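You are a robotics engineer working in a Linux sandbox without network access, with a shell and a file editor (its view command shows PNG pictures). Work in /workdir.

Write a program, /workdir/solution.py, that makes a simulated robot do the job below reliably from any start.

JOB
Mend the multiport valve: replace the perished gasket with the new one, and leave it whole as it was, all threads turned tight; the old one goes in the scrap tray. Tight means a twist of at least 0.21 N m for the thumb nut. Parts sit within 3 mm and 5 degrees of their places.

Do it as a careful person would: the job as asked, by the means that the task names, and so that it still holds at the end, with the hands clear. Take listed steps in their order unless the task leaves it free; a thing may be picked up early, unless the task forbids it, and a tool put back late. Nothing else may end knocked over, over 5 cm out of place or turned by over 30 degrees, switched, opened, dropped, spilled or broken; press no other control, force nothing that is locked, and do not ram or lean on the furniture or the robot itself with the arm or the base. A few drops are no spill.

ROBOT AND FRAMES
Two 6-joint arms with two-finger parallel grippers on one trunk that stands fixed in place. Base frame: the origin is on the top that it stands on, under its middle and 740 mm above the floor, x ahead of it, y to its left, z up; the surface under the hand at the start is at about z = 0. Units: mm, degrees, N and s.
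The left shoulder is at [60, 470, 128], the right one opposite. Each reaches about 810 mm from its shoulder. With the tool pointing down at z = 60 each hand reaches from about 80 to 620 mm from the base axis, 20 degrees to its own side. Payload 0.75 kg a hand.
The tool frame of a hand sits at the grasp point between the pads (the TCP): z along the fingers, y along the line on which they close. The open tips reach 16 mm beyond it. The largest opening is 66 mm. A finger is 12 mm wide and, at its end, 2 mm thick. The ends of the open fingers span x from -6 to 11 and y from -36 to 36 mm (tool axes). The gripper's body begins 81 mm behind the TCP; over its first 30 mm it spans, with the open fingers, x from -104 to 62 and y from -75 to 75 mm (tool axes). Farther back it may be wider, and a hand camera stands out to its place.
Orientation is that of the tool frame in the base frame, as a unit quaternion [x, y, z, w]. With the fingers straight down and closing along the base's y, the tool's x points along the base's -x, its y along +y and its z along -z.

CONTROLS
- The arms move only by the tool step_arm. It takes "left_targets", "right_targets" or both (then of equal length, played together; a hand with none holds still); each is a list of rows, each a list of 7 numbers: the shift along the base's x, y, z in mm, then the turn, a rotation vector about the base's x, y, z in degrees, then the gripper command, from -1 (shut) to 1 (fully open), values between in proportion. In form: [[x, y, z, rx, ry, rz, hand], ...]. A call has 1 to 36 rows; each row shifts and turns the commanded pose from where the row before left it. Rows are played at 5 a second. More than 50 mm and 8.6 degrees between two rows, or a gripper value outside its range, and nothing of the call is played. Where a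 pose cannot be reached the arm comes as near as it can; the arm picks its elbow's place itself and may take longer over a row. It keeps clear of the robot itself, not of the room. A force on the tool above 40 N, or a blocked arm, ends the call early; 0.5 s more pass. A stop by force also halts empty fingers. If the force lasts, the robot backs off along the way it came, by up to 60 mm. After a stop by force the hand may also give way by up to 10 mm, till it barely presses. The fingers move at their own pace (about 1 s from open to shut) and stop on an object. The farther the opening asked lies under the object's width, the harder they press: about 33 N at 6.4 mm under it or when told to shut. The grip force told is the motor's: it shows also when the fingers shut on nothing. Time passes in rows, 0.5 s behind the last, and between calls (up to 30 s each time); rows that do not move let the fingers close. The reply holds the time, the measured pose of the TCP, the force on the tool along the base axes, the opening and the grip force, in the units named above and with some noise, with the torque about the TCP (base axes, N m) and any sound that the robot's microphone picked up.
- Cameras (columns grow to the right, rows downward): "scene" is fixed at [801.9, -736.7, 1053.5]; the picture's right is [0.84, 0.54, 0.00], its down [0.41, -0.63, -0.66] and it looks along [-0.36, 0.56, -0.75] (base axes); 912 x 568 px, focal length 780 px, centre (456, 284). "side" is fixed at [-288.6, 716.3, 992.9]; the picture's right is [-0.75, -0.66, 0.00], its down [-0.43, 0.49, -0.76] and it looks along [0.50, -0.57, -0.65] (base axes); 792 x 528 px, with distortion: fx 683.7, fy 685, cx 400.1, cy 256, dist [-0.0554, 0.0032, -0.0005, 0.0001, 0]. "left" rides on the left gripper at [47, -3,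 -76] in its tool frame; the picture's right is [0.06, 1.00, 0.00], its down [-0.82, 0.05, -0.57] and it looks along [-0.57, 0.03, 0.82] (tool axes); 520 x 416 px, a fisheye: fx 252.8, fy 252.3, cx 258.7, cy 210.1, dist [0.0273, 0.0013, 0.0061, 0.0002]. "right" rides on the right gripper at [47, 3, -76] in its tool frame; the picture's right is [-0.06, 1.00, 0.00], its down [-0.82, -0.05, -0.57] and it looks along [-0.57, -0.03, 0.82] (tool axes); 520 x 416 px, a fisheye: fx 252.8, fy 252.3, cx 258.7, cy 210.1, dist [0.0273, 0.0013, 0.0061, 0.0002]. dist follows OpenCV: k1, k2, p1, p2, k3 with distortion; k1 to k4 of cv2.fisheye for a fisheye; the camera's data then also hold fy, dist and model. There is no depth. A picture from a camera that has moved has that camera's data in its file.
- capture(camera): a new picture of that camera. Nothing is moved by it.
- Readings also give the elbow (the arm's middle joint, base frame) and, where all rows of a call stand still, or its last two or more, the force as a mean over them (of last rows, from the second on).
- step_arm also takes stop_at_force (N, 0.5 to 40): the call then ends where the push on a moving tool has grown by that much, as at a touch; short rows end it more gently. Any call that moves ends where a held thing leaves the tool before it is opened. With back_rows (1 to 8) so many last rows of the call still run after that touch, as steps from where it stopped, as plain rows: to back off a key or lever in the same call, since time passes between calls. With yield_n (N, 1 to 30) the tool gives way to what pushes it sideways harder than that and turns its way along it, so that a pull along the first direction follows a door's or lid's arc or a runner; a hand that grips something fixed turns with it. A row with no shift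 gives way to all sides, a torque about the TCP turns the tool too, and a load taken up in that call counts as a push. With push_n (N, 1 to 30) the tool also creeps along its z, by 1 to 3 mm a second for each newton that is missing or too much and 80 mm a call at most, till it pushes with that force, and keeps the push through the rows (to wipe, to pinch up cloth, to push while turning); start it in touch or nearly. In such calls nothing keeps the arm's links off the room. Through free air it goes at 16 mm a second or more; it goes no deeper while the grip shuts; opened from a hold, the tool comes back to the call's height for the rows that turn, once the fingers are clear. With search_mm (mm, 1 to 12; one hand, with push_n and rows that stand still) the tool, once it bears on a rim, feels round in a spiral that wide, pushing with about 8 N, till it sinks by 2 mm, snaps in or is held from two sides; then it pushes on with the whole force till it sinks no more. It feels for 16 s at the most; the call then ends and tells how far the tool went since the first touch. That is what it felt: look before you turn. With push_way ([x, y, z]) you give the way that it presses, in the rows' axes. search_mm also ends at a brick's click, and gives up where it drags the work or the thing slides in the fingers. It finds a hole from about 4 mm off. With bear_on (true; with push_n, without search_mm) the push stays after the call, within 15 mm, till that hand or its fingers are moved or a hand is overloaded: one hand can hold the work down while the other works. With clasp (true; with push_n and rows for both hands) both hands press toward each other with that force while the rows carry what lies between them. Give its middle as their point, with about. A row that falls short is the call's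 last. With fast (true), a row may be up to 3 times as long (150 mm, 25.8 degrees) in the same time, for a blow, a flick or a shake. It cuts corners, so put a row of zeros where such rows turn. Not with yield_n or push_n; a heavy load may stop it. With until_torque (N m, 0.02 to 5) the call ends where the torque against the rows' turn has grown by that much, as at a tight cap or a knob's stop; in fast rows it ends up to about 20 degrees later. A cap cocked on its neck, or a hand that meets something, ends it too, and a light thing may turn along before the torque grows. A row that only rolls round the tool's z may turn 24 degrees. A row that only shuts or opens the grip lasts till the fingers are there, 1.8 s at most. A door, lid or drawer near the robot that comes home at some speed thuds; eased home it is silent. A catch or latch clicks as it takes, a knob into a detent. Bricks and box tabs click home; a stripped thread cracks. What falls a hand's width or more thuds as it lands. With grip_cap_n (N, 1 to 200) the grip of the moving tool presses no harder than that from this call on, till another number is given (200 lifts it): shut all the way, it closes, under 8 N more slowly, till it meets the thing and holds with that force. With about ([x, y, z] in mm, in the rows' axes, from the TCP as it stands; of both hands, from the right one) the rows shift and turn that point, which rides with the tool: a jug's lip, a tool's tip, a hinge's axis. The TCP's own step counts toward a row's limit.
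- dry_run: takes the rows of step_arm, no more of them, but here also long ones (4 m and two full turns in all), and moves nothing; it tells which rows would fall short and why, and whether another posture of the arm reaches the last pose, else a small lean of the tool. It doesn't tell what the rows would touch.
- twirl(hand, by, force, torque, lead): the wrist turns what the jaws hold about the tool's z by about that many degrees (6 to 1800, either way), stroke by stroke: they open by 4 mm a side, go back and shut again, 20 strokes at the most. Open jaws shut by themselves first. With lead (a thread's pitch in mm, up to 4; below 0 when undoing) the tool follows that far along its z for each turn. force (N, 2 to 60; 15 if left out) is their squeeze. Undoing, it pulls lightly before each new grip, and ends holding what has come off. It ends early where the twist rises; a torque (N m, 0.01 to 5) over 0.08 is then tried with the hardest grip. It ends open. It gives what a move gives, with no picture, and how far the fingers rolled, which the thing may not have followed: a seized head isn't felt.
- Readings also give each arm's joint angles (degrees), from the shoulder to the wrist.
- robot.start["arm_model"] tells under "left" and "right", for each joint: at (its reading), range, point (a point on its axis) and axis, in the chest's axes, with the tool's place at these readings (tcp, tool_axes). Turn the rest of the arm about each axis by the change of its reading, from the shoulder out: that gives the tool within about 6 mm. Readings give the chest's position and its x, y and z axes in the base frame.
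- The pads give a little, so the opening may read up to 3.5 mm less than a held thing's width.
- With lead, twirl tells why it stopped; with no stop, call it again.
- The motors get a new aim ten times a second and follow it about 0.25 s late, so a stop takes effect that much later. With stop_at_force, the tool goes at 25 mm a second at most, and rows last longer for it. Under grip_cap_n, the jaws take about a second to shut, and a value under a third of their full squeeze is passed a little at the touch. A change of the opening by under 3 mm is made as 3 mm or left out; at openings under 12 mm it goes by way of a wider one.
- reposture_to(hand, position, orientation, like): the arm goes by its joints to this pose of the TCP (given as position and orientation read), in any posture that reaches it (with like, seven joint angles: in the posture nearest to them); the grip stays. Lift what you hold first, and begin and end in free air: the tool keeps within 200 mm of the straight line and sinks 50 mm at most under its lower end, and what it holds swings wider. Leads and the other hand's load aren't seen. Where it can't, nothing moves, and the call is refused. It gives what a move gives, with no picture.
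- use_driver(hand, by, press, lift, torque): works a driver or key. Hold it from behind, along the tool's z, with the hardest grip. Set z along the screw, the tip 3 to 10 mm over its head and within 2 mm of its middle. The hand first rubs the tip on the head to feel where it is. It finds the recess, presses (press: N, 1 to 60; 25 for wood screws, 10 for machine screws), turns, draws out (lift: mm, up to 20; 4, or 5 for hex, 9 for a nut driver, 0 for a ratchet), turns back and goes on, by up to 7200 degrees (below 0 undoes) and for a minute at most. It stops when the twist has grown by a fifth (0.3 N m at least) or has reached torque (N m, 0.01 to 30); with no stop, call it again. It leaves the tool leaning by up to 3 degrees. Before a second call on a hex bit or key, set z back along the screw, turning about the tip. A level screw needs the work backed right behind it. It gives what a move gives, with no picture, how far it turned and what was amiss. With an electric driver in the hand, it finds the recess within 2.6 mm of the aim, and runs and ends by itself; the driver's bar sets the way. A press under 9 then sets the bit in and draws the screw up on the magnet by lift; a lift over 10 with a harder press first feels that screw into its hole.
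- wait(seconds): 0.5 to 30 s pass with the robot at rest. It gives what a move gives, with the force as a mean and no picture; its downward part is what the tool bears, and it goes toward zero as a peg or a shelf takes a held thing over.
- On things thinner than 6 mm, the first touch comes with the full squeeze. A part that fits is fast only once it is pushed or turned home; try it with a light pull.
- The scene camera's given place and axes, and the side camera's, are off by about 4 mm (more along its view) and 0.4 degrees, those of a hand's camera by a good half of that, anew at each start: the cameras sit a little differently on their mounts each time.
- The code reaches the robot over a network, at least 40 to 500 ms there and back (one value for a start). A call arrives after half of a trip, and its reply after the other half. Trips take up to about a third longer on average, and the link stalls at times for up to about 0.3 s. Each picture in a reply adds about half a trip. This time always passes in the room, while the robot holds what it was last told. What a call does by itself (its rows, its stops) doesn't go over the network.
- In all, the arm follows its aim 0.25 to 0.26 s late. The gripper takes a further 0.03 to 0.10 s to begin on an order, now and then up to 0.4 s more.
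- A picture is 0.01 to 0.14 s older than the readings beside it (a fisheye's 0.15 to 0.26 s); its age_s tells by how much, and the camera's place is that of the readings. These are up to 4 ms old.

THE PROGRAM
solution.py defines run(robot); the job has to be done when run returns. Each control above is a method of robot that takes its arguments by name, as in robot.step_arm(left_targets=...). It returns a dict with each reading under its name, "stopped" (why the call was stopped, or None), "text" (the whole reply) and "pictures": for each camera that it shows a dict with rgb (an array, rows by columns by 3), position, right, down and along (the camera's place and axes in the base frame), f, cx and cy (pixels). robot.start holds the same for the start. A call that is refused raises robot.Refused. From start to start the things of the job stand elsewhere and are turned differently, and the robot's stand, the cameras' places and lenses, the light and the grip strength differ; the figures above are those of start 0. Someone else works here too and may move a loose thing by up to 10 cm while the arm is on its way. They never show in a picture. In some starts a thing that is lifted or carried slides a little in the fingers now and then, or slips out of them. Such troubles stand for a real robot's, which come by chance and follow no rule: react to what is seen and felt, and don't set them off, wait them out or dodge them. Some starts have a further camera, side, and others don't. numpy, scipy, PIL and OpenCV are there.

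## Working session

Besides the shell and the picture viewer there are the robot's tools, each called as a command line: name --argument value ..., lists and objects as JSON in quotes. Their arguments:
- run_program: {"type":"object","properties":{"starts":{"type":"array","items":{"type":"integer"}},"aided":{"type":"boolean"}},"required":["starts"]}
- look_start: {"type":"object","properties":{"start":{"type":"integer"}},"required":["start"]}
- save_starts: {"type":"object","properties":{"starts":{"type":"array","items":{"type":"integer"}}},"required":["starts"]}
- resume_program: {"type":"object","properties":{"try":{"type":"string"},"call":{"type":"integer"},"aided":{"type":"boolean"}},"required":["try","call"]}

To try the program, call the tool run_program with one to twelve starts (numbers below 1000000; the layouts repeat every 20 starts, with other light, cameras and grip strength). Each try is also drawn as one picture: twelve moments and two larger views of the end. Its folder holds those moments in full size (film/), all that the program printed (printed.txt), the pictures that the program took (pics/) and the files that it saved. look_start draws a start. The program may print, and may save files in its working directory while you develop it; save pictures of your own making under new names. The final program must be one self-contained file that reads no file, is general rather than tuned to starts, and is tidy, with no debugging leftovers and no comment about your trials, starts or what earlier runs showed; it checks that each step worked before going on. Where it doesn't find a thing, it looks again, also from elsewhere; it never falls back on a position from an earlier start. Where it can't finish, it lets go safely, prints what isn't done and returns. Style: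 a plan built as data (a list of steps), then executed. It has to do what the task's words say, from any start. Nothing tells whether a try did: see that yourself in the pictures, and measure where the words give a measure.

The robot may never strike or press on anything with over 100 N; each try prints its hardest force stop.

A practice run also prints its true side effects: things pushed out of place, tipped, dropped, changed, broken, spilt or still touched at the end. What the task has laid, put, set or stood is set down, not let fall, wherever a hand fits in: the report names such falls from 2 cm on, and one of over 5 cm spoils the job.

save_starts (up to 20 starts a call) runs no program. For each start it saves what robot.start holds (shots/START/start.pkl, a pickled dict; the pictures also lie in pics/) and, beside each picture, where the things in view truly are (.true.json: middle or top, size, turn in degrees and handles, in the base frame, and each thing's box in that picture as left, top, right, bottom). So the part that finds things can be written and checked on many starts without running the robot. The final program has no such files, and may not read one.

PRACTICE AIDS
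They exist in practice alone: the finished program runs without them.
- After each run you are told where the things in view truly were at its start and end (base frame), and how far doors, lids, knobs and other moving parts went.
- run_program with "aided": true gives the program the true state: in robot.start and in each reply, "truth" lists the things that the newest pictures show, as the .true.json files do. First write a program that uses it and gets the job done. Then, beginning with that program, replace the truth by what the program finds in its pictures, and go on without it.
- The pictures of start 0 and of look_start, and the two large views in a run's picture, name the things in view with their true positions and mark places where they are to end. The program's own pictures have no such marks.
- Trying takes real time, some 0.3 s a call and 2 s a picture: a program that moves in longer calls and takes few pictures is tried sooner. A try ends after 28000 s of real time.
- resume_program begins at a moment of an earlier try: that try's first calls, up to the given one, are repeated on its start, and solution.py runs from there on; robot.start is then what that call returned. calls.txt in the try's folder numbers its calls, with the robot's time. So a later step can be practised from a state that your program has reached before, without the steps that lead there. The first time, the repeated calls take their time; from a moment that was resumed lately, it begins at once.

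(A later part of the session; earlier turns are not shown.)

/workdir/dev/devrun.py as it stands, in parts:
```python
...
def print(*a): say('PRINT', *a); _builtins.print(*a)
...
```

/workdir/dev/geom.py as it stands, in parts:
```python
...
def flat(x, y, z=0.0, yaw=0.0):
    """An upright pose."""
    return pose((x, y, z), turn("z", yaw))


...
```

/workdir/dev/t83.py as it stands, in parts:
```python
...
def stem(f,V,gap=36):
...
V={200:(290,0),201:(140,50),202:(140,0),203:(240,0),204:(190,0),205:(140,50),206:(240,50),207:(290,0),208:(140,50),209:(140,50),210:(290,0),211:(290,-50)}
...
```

View /tmp/last.png

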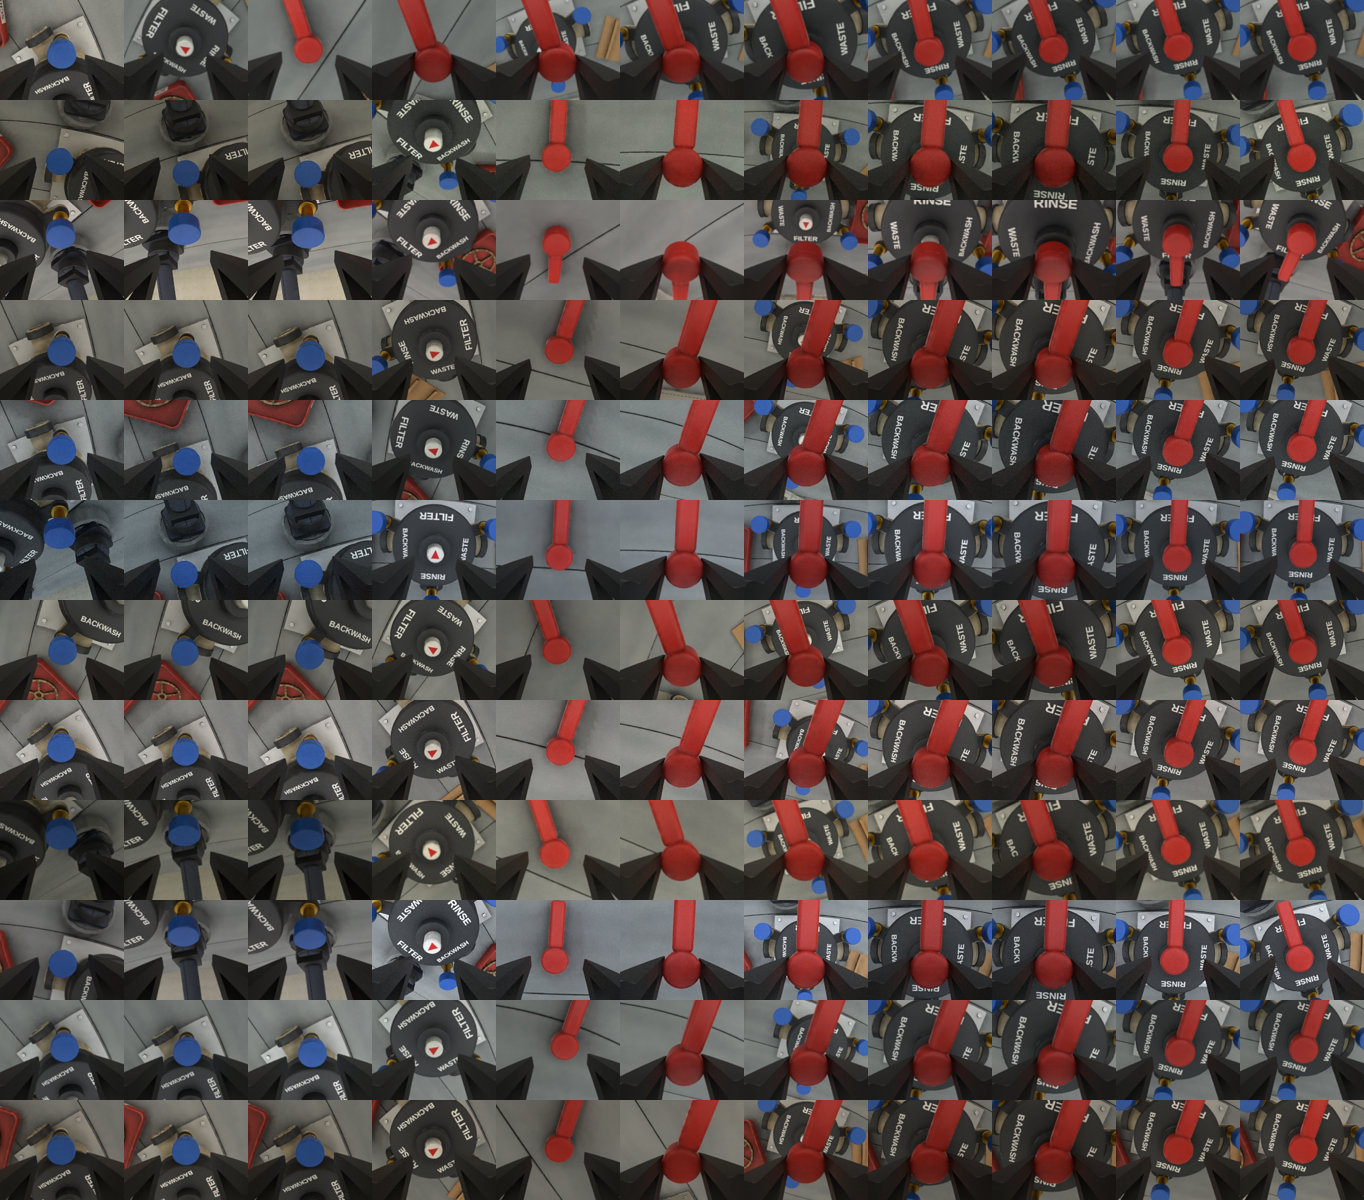

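```bash
cd /workdir/dev; cat > t84.py <<'EOF'
from t83 import *
F={200:'726_left',201:'796_left',202:'726_left',203:'665_right',204:'637_left',205:'723_left',206:'658_left',207:'654_right',208:'717_left',209:'737_left',210:'660_right',211:'654_right'}
for s in list(F)[int(sys.argv[1])::2]: print(s,stem(f'/workdir/runs/058_start{s}/pics/{F[s]}.png',flat(*V[s])),flush=True)
if sys.argv[1]=='0': print(194,stem('/workdir/runs/056_start194/pics/720_right.png',flat(240,-50)))
EOF
export OMP_NUM_THREADS=1; (timeout 200 python3 t84.py 0 > /tmp/a0 2>&1 & timeout 200 python3 t84.py 1 > /tmp/a1 2>&1; wait); sort /tmp/a0 /tmp/a1
```

```text
194 (384, 159, np.float64(0.96), 48, np.float64(0.92), np.float64(5.2))
200 (369, 153, np.float64(0.97), 45, np.float64(0.92), np.float64(-0.0))
201 (480, 84, np.float64(0.9), 49, np.float64(0.85), np.float64(1.8))
202 (430, 70, np.float64(0.54), 45, np.float64(0.85), np.float64(-0.2))
203 (393, 135, np.float64(0.9), 51, np.float64(0.98), np.float64(0.2))
204 (399, 152, np.float64(0.89), 47, np.float64(0.93), np.float64(-0.7))
205 (553, 174, np.float64(0.98), 33, np.float64(1.0), np.float64(0.0))
206 (380, 153, np.float64(0.96), 47, np.float64(1.0), np.float64(-0.5))
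207 (368, 155, np.float64(0.98), 50, np.float64(1.0), np.float64(0.5))
208 (412, 157, np.float64(0.88), 32, np.float64(1.0), np.float64(-1.3))
209 (480, 88, np.float64(0.9), 44, np.float64(0.85), np.float64(-0.4))
210 (384, 159, np.float64(0.94), 52, np.float64(1.0), np.float64(0.7))
211 (377, 166, np.float64(0.95), 47, np.float64(1.0), np.float64(1.1))
```

run_program --starts '[212,213,214,215,216,217,218,219,220,221,222,223]'

```text
start 212: the program ran to its end; ended at 1725 s after 650 calls; force stops 0; side effects: none; picture: runs/059_start212/film.png
truly, at the start (base frame, mm): new gasket middle [218.0, 253.0, 16.0], turned -75.0 degrees; valve cover middle [208.0, 0.0, 100.0], turned -90.0 degrees; thumb nut middle [274.0, 0.0, 104.0], turned -90.0 degrees; thumb nut middle [155.0, 76.0, 104.0], turned -90.0 degrees; thumb nut middle [154.0, -76.0, 104.0], turned -90.0 degrees; selector lever middle [164.0, 0.0, 139.0], turned -90.0 degrees; valve scrap top [198.0, -307.0, 4.0], turned -113.0 degrees; packing card middle [218.0, 253.0, 6.0], turned -85.0 degrees; leaflet middle [538.0, 10.0, 133.0], turned -77.0 degrees; scrap tray middle [198.0, -307.0, 16.0], turned -113.0 degrees
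truly, at the end (base frame, mm): new gasket middle [190.0, 0.0, 73.0], turned -90.0 degrees; valve rotor middle [190.0, 0.0, 110.0], turned -90.0 degrees; valve cover middle [208.0, 0.0, 100.0], turned -90.0 degrees; thumb nut middle [274.0, 0.0, 104.0], turned -165.0 degrees; thumb nut middle [155.0, 76.0, 104.0], turned 143.0 degrees; thumb nut middle [154.0, -76.0, 104.0], turned -28.0 degrees; selector lever middle [165.0, 0.0, 139.0], turned -90.0 degrees; perished gasket middle [199.0, -307.0, 8.0], turned -120.0 degrees; valve scrap top [198.0, -307.0, 4.0], turned -113.0 degrees; scrap tray middle [198.0, -307.0, 16.0], turned -113.0 degrees; packing card middle [217.0, 253.0, 6.0], turned -85.0 degrees
The valve is whole again, with the new gasket in it; the old one is in the tray.

start 213: the program ran to its end; ended at 1939 s after 660 calls; force stops 0; side effects: none; picture: runs/059_start213/film.png
truly, at the start (base frame, mm): new gasket middle [260.0, 120.0, 16.0], turned -61.0 degrees; valve cover middle [258.0, -50.0, 100.0], turned -90.0 degrees; thumb nut middle [324.0, -50.0, 104.0], turned -90.0 degrees; thumb nut middle [205.0, 26.0, 104.0], turned -90.0 degrees; thumb nut middle [204.0, -126.0, 104.0], turned -90.0 degrees; selector lever middle [214.0, -50.0, 139.0], turned -90.0 degrees; valve scrap top [276.0, -277.0, 4.0], turned -128.0 degrees; packing card middle [260.0, 120.0, 6.0], turned -71.0 degrees; scrap tray middle [276.0, -277.0, 16.0], turned -128.0 degrees; leaflet middle [568.0, 47.0, 133.0], turned -91.0 degrees
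truly, at the end (base frame, mm): new gasket middle [240.0, -51.0, 73.0], turned -92.0 degrees; valve rotor middle [240.0, -51.0, 110.0], turned -91.0 degrees; valve cover middle [258.0, -51.0, 100.0], turned -90.0 degrees; thumb nut middle [324.0, -50.0, 104.0], turned -141.0 degrees; thumb nut middle [205.0, 26.0, 104.0], turned -144.0 degrees; thumb nut middle [204.0, -126.0, 104.0], turned -141.0 degrees; selector lever middle [214.0, -50.0, 139.0], turned -91.0 degrees; perished gasket middle [278.0, -278.0, 8.0], turned -120.0 degrees; valve scrap top [277.0, -276.0, 4.0], turned -128.0 degrees; scrap tray middle [277.0, -276.0, 16.0], turned -128.0 degrees
The valve is whole again, with the new gasket in it; the old one is in the tray.

start 214: the program ran to its end; ended at 1656 s after 642 calls; force stops 0; side effects: none; picture: runs/059_start214/film.png
truly, at the start (base frame, mm): new gasket middle [203.0, 236.0, 16.0], turned -105.0 degrees; valve cover middle [258.0, -50.0, 100.0], turned -90.0 degrees; thumb nut middle [324.0, -50.0, 104.0], turned -90.0 degrees; thumb nut middle [205.0, 26.0, 104.0], turned -90.0 degrees; thumb nut middle [204.0, -126.0, 104.0], turned -90.0 degrees; selector lever middle [214.0, -50.0, 139.0], turned -90.0 degrees; valve scrap top [251.0, -262.0, 4.0], turned -77.0 degrees; scrap tray middle [251.0, -262.0, 16.0], turned -77.0 degrees; leaflet middle [536.0, 39.0, 133.0], turned -98.0 degrees; packing card middle [203.0, 236.0, 6.0], turned -115.0 degrees
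truly, at the end (base frame, mm): new gasket middle [241.0, -51.0, 73.0], turned -90.0 degrees; valve rotor middle [240.0, -51.0, 110.0], turned -90.0 degrees; valve cover middle [258.0, -50.0, 100.0], turned -90.0 degrees; thumb nut middle [324.0, -50.0, 104.0], turned -155.0 degrees; thumb nut middle [205.0, 26.0, 104.0], turned -163.0 degrees; thumb nut middle [204.0, -126.0, 104.0], turned -135.0 degrees; selector lever middle [214.0, -51.0, 139.0], turned -89.0 degrees; perished gasket middle [250.0, -260.0, 8.0], turned -120.0 degrees; valve scrap top [251.0, -262.0, 4.0], turned -77.0 degrees; scrap tray middle [251.0, -262.0, 16.0], turned -77.0 degrees; packing card middle [203.0, 236.0, 6.0], turned -115.0 degrees
The valve is whole again, with the new gasket in it; the old one is in the tray.

start 215: the program ran to its end; ended at 1840 s after 646 calls; force stops 0; side effects: none; picture: runs/059_start215/film.png
truly, at the start (base frame, mm): new gasket middle [228.0, 228.0, 16.0], turned -78.0 degrees; valve cover middle [208.0, -50.0, 100.0], turned -90.0 degrees; thumb nut middle [274.0, -50.0, 104.0], turned -90.0 degrees; thumb nut middle [155.0, 26.0, 104.0], turned -90.0 degrees; thumb nut middle [154.0, -126.0, 104.0], turned -90.0 degrees; selector lever middle [164.0, -50.0, 139.0], turned -90.0 degrees; valve scrap top [259.0, -288.0, 4.0], turned -101.0 degrees; leaflet middle [542.0, 12.0, 133.0], turned -78.0 degrees; scrap tray middle [259.0, -288.0, 16.0], turned -101.0 degrees; packing card middle [228.0, 228.0, 6.0], turned -88.0 degrees
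truly, at the end (base frame, mm): new gasket middle [190.0, -51.0, 73.0], turned -91.0 degrees; valve rotor middle [190.0, -51.0, 110.0], turned -89.0 degrees; valve cover middle [209.0, -51.0, 100.0], turned -90.0 degrees; thumb nut middle [274.0, -50.0, 104.0], turned -140.0 degrees; thumb nut middle [155.0, 26.0, 104.0], turned 136.0 degrees; thumb nut middle [154.0, -126.0, 104.0], turned 174.0 degrees; selector lever middle [165.0, -51.0, 139.0], turned -89.0 degrees; perished gasket middle [260.0, -290.0, 8.0], turned -120.0 degrees; valve scrap top [261.0, -287.0, 4.0], turned -101.0 degrees; scrap tray middle [261.0, -287.0, 16.0], turned -101.0 degrees; packing card middle [229.0, 227.0, 6.0], turned -88.0 degrees
The valve is whole again, with the new gasket in it; the old one is in the tray.

start 216: the program ran to its end; ended at 1698 s after 640 calls; force stops 0; side effects: none; picture: runs/059_start216/film.png
truly, at the start (base frame, mm): new gasket middle [389.0, 191.0, 16.0], turned -75.0 degrees; valve cover middle [258.0, -50.0, 100.0], turned -90.0 degrees; thumb nut middle [324.0, -50.0, 104.0], turned -90.0 degrees; thumb nut middle [205.0, 26.0, 104.0], turned -90.0 degrees; thumb nut middle [204.0, -126.0, 104.0], turned -90.0 degrees; selector lever middle [214.0, -50.0, 139.0], turned -90.0 degrees; valve scrap top [243.0, -305.0, 4.0], turned -102.0 degrees; scrap tray middle [243.0, -305.0, 16.0], turned -102.0 degrees; packing card middle [389.0, 191.0, 6.0], turned -85.0 degrees; leaflet middle [596.0, -26.0, 133.0], turned -94.0 degrees
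truly, at the end (base frame, mm): new gasket middle [240.0, -51.0, 73.0], turned -90.0 degrees; valve rotor middle [239.0, -50.0, 110.0], turned -91.0 degrees; valve cover middle [257.0, -49.0, 100.0], turned -90.0 degrees; thumb nut middle [324.0, -50.0, 104.0], turned -141.0 degrees; thumb nut middle [205.0, 26.0, 104.0], turned -129.0 degrees; thumb nut middle [204.0, -126.0, 104.0], turned -136.0 degrees; selector lever middle [214.0, -50.0, 139.0], turned -90.0 degrees; perished gasket middle [244.0, -305.0, 8.0], turned -120.0 degrees; valve scrap top [243.0, -305.0, 4.0], turned -102.0 degrees; scrap tray middle [243.0, -305.0, 16.0], turned -102.0 degrees; packing card middle [389.0, 191.0, 6.0], turned -85.0 degrees
The valve is whole again, with the new gasket in it; the old one is in the tray.

start 217: the program ran to its end; ended at 1724 s after 622 calls; force stops 0; side effects: none; picture: runs/059_start217/film.png
truly, at the start (base frame, mm): new gasket middle [300.0, 174.0, 16.0], turned -72.0 degrees; valve cover middle [208.0, 0.0, 100.0], turned -90.0 degrees; thumb nut middle [274.0, 0.0, 104.0], turned -90.0 degrees; thumb nut middle [155.0, 76.0, 104.0], turned -90.0 degrees; thumb nut middle [154.0, -76.0, 104.0], turned -90.0 degrees; selector lever middle [164.0, 0.0, 139.0], turned -90.0 degrees; valve scrap top [237.0, -224.0, 4.0], turned -100.0 degrees; packing card middle [300.0, 174.0, 6.0], turned -82.0 degrees; scrap tray middle [237.0, -224.0, 16.0], turned -100.0 degrees; leaflet middle [542.0, 66.0, 133.0], turned -92.0 degrees
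truly, at the end (base frame, mm): new gasket middle [190.0, 0.0, 73.0], turned -90.0 degrees; valve cover middle [208.0, 0.0, 100.0], turned -90.0 degrees; thumb nut middle [274.0, 0.0, 104.0], turned -122.0 degrees; thumb nut middle [155.0, 76.0, 104.0], turned -168.0 degrees; thumb nut middle [154.0, -76.0, 104.0], turned -66.0 degrees; selector lever middle [164.0, 1.0, 139.0], turned -90.0 degrees; perished gasket middle [237.0, -226.0, 8.0], turned -135.0 degrees; valve scrap top [238.0, -224.0, 4.0], turned -100.0 degrees; scrap tray middle [238.0, -224.0, 16.0], turned -100.0 degrees; packing card middle [300.0, 174.0, 6.0], turned -82.0 degrees
The valve is whole again, with the new gasket in it; the old one is in the tray.

start 218: the program ran to its end; ended at 1704 s after 626 calls; force stops 0; side effects: none; picture: runs/059_start218/film.png
truly, at the start (base frame, mm): new gasket middle [249.0, 257.0, 16.0], turned -44.0 degrees; valve cover middle [308.0, 0.0, 100.0], turned -90.0 degrees; thumb nut middle [374.0, 0.0, 104.0], turned -90.0 degrees; thumb nut middle [255.0, 76.0, 104.0], turned -90.0 degrees; thumb nut middle [254.0, -76.0, 104.0], turned -90.0 degrees; selector lever middle [264.0, 0.0, 139.0], turned -90.0 degrees; valve scrap top [303.0, -222.0, 4.0], turned -70.0 degrees; scrap tray middle [303.0, -222.0, 16.0], turned -70.0 degrees; packing card middle [249.0, 257.0, 6.0], turned -54.0 degrees; leaflet middle [629.0, 18.0, 133.0], turned -92.0 degrees
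truly, at the end (base frame, mm): new gasket middle [289.0, 0.0, 73.0], turned -17.0 degrees; valve cover middle [308.0, 0.0, 100.0], turned -90.0 degrees; thumb nut middle [374.0, 0.0, 104.0], turned -147.0 degrees; thumb nut middle [255.0, 76.0, 104.0], turned -143.0 degrees; thumb nut middle [254.0, -76.0, 104.0], turned -137.0 degrees; selector lever middle [264.0, 0.0, 139.0], turned -89.0 degrees; perished gasket middle [302.0, -224.0, 8.0], turned -75.0 degrees; valve scrap top [303.0, -222.0, 4.0], turned -70.0 degrees; packing card middle [249.0, 257.0, 6.0], turned -54.0 degrees; scrap tray middle [303.0, -222.0, 16.0], turned -70.0 degrees
The valve is whole again, with the new gasket in it; the old one is in the tray.

start 219: the program ran to its end; ended at 1896 s after 651 calls; force stops 0; side effects: none; picture: runs/059_start219/film.png
truly, at the start (base frame, mm): new gasket middle [395.0, 296.0, 16.0], turned -80.0 degrees; valve cover middle [258.0, 50.0, 100.0], turned -90.0 degrees; thumb nut middle [324.0, 50.0, 104.0], turned -90.0 degrees; thumb nut middle [205.0, 126.0, 104.0], turned -90.0 degrees; thumb nut middle [205.0, -26.0, 104.0], turned -90.0 degrees; selector lever middle [214.0, 50.0, 139.0], turned -90.0 degrees; valve scrap top [297.0, -265.0, 4.0], turned -86.0 degrees; packing card middle [395.0, 296.0, 6.0], turned -90.0 degrees; scrap tray middle [297.0, -265.0, 16.0], turned -86.0 degrees; leaflet middle [585.0, -35.0, 133.0], turned -94.0 degrees
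truly, at the end (base frame, mm): new gasket middle [239.0, 50.0, 73.0], turned -90.0 degrees; valve cover middle [258.0, 50.0, 100.0], turned -90.0 degrees; thumb nut middle [324.0, 50.0, 104.0], turned -152.0 degrees; thumb nut middle [205.0, 126.0, 104.0], turned -151.0 degrees; thumb nut middle [205.0, -26.0, 104.0], turned -147.0 degrees; selector lever middle [215.0, 50.0, 139.0], turned -91.0 degrees; perished gasket middle [296.0, -265.0, 8.0], turned -90.0 degrees; valve scrap top [298.0, -264.0, 4.0], turned -86.0 degrees; scrap tray middle [298.0, -264.0, 16.0], turned -86.0 degrees; packing card middle [394.0, 296.0, 6.0], turned -90.0 degrees
fit_in cover: the cover has not gone down into its place
The valve is whole again, with the new gasket in it; the old one is in the tray.

start 220: the program ran to its end; ended at 1781 s after 655 calls; force stops 0; side effects: none; picture: runs/059_start220/film.png
truly, at the start (base frame, mm): new gasket middle [360.0, 193.0, 16.0], turned -106.0 degrees; valve cover middle [308.0, 0.0, 100.0], turned -90.0 degrees; thumb nut middle [374.0, 0.0, 104.0], turned -90.0 degrees; thumb nut middle [255.0, 76.0, 104.0], turned -90.0 degrees; thumb nut middle [254.0, -76.0, 104.0], turned -90.0 degrees; selector lever middle [264.0, 0.0, 139.0], turned -90.0 degrees; valve scrap top [392.0, -216.0, 4.0], turned -117.0 degrees; scrap tray middle [392.0, -216.0, 16.0], turned -117.0 degrees; packing card middle [360.0, 193.0, 6.0], turned -116.0 degrees; leaflet middle [622.0, 90.0, 133.0], turned -93.0 degrees
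truly, at the end (base frame, mm): new gasket middle [289.0, 0.0, 73.0], turned -90.0 degrees; valve cover middle [308.0, 0.0, 100.0], turned -90.0 degrees; thumb nut middle [374.0, 0.0, 104.0], turned 122.0 degrees; thumb nut middle [255.0, 76.0, 104.0], turned 179.0 degrees; thumb nut middle [254.0, -76.0, 104.0], turned -170.0 degrees; selector lever middle [265.0, 0.0, 139.0], turned -90.0 degrees; perished gasket middle [392.0, -216.0, 8.0], turned -91.0 degrees; valve scrap top [393.0, -215.0, 4.0], turned -117.0 degrees; scrap tray middle [393.0, -215.0, 16.0], turned -117.0 degrees; packing card middle [360.0, 192.0, 6.0], turned -115.0 degrees
The valve is whole again, with the new gasket in it; the old one is in the tray.

start 221: the program ran to its end; ended at 2171 s after 739 calls; force stops 1, the hardest at 40 N; side effects: none; picture: runs/059_start221/film.png
truly, at the start (base frame, mm): new gasket middle [211.0, 283.0, 16.0], turned -119.0 degrees; valve cover middle [158.0, 50.0, 100.0], turned -90.0 degrees; thumb nut middle [224.0, 50.0, 104.0], turned -90.0 degrees; thumb nut middle [105.0, 126.0, 104.0], turned -90.0 degrees; thumb nut middle [105.0, -26.0, 104.0], turned -90.0 degrees; selector lever middle [114.0, 50.0, 139.0], turned -90.0 degrees; valve scrap top [129.0, -236.0, 4.0], turned -128.0 degrees; packing card middle [211.0, 283.0, 6.0], turned -129.0 degrees; leaflet middle [465.0, 65.0, 133.0], turned -96.0 degrees; scrap tray middle [129.0, -236.0, 16.0], turned -128.0 degrees
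truly, at the end (base frame, mm): new gasket middle [140.0, 50.0, 73.0], turned -90.0 degrees; valve cover middle [159.0, 49.0, 100.0], turned -90.0 degrees; thumb nut middle [224.0, 50.0, 104.0], turned -146.0 degrees; thumb nut middle [104.0, 126.0, 104.0], turned -101.0 degrees; thumb nut middle [104.0, -26.0, 104.0], turned 19.0 degrees; selector lever middle [115.0, 50.0, 139.0], turned -90.0 degrees; perished gasket middle [130.0, -238.0, 8.0], turned -15.0 degrees; valve scrap top [129.0, -236.0, 4.0], turned -128.0 degrees; packing card middle [211.0, 283.0, 6.0], turned -129.0 degrees; scrap tray middle [129.0, -236.0, 16.0], turned -128.0 degrees
unscrew nut 1: stopped in row 7 (right hand): the force on the tool passed its limit at 40 N (the readings are from after the stop); the commanded pose is now the measured one
park rotor: stopped in row 9 (left hand): the held thing left the tool; the commanded pose is now the measured one
The valve is whole again, with the new gasket in it; the old one is in the tray.

start 222: the program ran to its end; ended at 2092 s after 698 calls; force stops 0; side effects: none; picture: runs/059_start222/film.png
truly, at the start (base frame, mm): new gasket middle [142.0, 255.0, 16.0], turned -100.0 degrees; valve cover middle [158.0, 0.0, 100.0], turned -90.0 degrees; thumb nut middle [224.0, 0.0, 104.0], turned -90.0 degrees; thumb nut middle [105.0, 76.0, 104.0], turned -90.0 degrees; thumb nut middle [104.0, -76.0, 104.0], turned -90.0 degrees; selector lever middle [114.0, 0.0, 139.0], turned -90.0 degrees; valve scrap top [131.0, -189.0, 4.0], turned -88.0 degrees; leaflet middle [496.0, -25.0, 133.0], turned -87.0 degrees; scrap tray middle [131.0, -189.0, 16.0], turned -88.0 degrees; packing card middle [142.0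, 255.0, 6.0], turned -110.0 degrees
truly, at the end (base frame, mm): new gasket middle [140.0, -1.0, 73.0], turned -90.0 degrees; valve cover middle [158.0, -1.0, 100.0], turned -90.0 degrees; thumb nut middle [224.0, 0.0, 104.0], turned -123.0 degrees; thumb nut middle [105.0, 76.0, 104.0], turned -176.0 degrees; thumb nut middle [104.0, -76.0, 104.0], turned -106.0 degrees; selector lever middle [114.0, 0.0, 139.0], turned -91.0 degrees; perished gasket middle [130.0, -190.0, 8.0], turned -15.0 degrees; valve scrap top [131.0, -189.0, 4.0], turned -88.0 degrees; packing card middle [142.0, 256.0, 6.0], turned -110.0 degrees; scrap tray middle [131.0, -189.0, 16.0], turned -88.0 degrees
The valve is whole again, with the new gasket in it; the old one is in the tray.

start 223: the program ran to its end; ended at 1591 s after 624 calls; force stops 0; side effects: none; picture: runs/059_start223/film.png
truly, at the start (base frame, mm): new gasket middle [348.0, 163.0, 16.0], turned -47.0 degrees; valve cover middle [258.0, 0.0, 100.0], turned -90.0 degrees; thumb nut middle [324.0, 0.0, 104.0], turned -90.0 degrees; thumb nut middle [205.0, 76.0, 104.0], turned -90.0 degrees; thumb nut middle [205.0, -76.0, 104.0], turned -90.0 degrees; selector lever middle [214.0, 0.0, 139.0], turned -90.0 degrees; valve scrap top [236.0, -319.0, 4.0], turned -56.0 degrees; packing card middle [348.0, 163.0, 6.0], turned -57.0 degrees; scrap tray middle [236.0, -319.0, 16.0], turned -56.0 degrees; leaflet middle [596.0, -19.0, 133.0], turned -83.0 degrees
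truly, at the end (base frame, mm): new gasket middle [240.0, 1.0, 73.0], turned -18.0 degrees; valve rotor middle [240.0, -1.0, 110.0], turned -90.0 degrees; valve cover middle [258.0, -1.0, 100.0], turned -91.0 degrees; thumb nut middle [324.0, 0.0, 104.0], turned -122.0 degrees; thumb nut middle [205.0, 76.0, 104.0], turned -148.0 degrees; thumb nut middle [205.0, -76.0, 104.0], turned 177.0 degrees; selector lever middle [214.0, -1.0, 139.0], turned -90.0 degrees; perished gasket middle [233.0, -320.0, 8.0], turned -90.0 degrees; valve scrap top [236.0, -318.0, 4.0], turned -56.0 degrees; scrap tray middle [236.0, -318.0, 16.0], turned -56.0 degrees; packing card middle [348.0, 163.0, 6.0], turned -57.0 degrees
The valve is whole again, with the new gasket in it; the old one is in the tray.
```

```bash
cd /workdir/dev; cat > t85.py <<'EOF'
from t83 import *
V={217:(190,0),218:(290,0),219:(240,50),220:(290,0),221:(140,50),222:(140,0)}
for s in list(V)[int(sys.argv[1])::2]:
    fs=sorted(glob.glob(f'/workdir/runs/059_start{s}/pics/*.png'),key=lambda f:int(f.split('/')[-1].split('_')[0]))
    def red(f):
        a=np.array(Image.open(f).convert('RGB')).astype(int)[110:190,225:295]; return ((a[...,0]>1.8*a[...,1])&(a[...,0]>70)).sum()
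    f=next(f for f in fs[:-7][::-1] if 40<red(f)<450)
    print(s,f.split('/')[-1],fs.index(f)-len(fs),[float(x) for x in stem(f,flat(*V[s]))],flush=True)
EOF
export OMP_NUM_THREADS=1; (timeout 200 python3 t85.py 0 > /tmp/a0 2>&1 & timeout 200 python3 t85.py 1 > /tmp/a1 2>&1; wait); sort /tmp/a0 /tmp/a1
cd ..; cmp solution.py runs/059_start223/solution.py && echo "same file"; grep -nE "DEV|open\(|pickle|truth|say\(|note_|^import|^from" solution.py; head -20 solution.py
```

```text
217 646_left.png -8 [388.0, 138.0, 0.8, 47.0, 0.97, -0.1]
218 649_left.png -8 [391.0, 167.0, 0.92, 56.0, 0.94, 0.9]
219 673_left.png -8 [403.0, 162.0, 0.98, 53.0, 0.98, 0.1]
220 664_left.png -10 [414.0, 167.0, 0.99, 54.0, 1.0, -0.4]
221 768_left.png -8 [482.0, 86.0, 0.92, 46.0, 0.86, -0.3]
222 723_left.png -8 [435.0, 69.0, 0.52, 47.0, 0.84, -1.0]
same file
7:from dataclasses import dataclass, replace
8:from functools import cache, partial
10:import cv2
11:import numpy as np
12:from scipy.spatial.transform import Rotation
"""Mend the multiport valve: take it apart, change the gasket, and put it together again.

The things are known as solid models, which are found by their colours and fitted to the edges in the hand
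cameras' pictures. The valve's body is the landmark by which the arms' readings are corrected. PLAN, at the end,
lists the steps; each checks its result, and is tried again from the room as it then is.
"""
from dataclasses import dataclass, replace
from functools import cache, partial

import cv2
import numpy as np
from scipy.spatial.transform import Rotation


# ---------------------------------------------------------------- poses

def pose(p=(0, 0, 0), R=None):
    """A 4 x 4 pose from a place and a rotation matrix."""
    T = np.eye(4)
    T[:3, 3] = p
```

View /workdir/runs/059_start221/film.png

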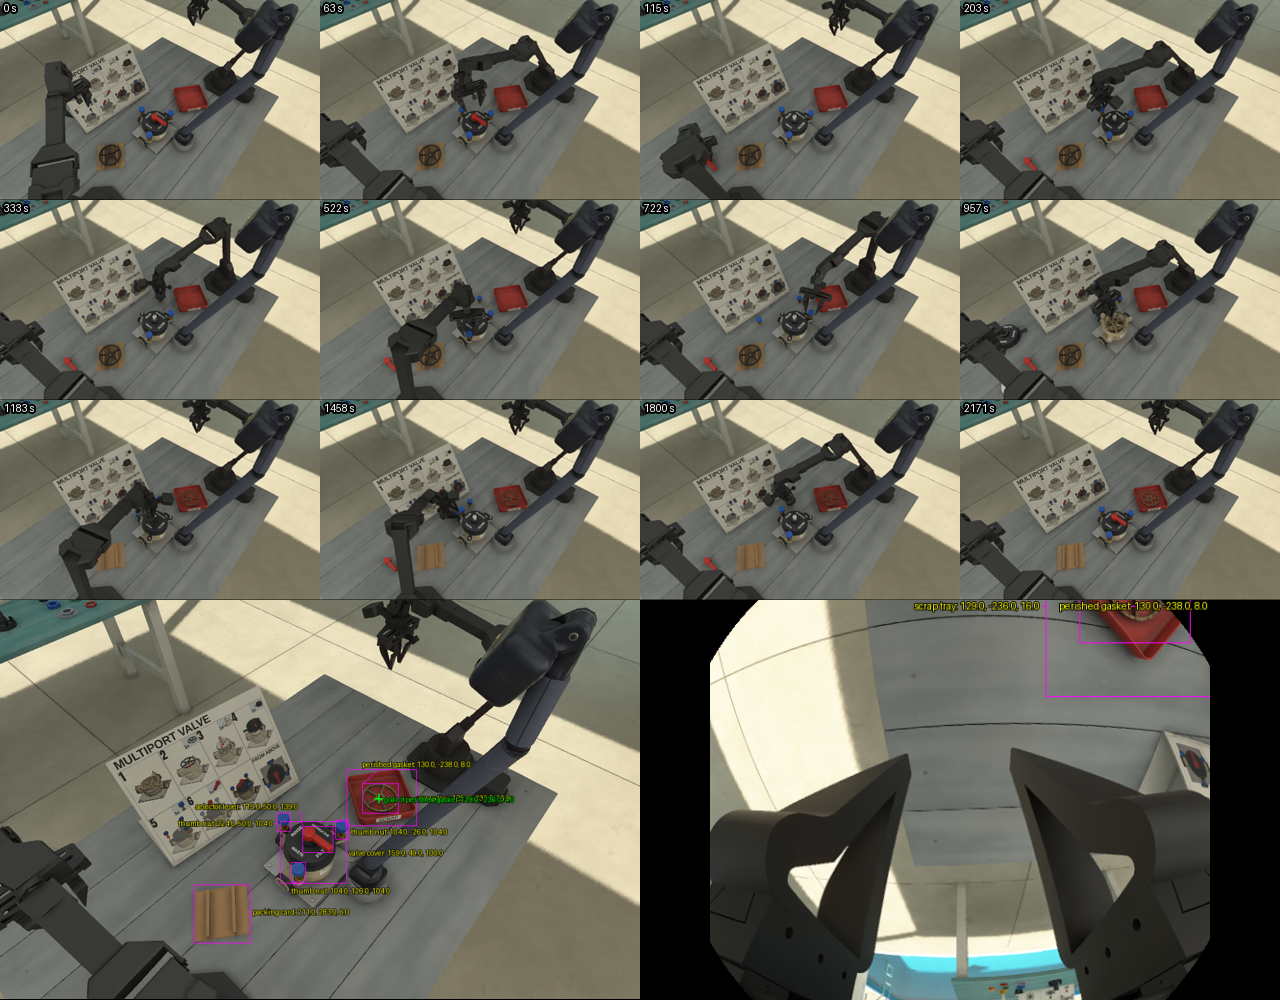

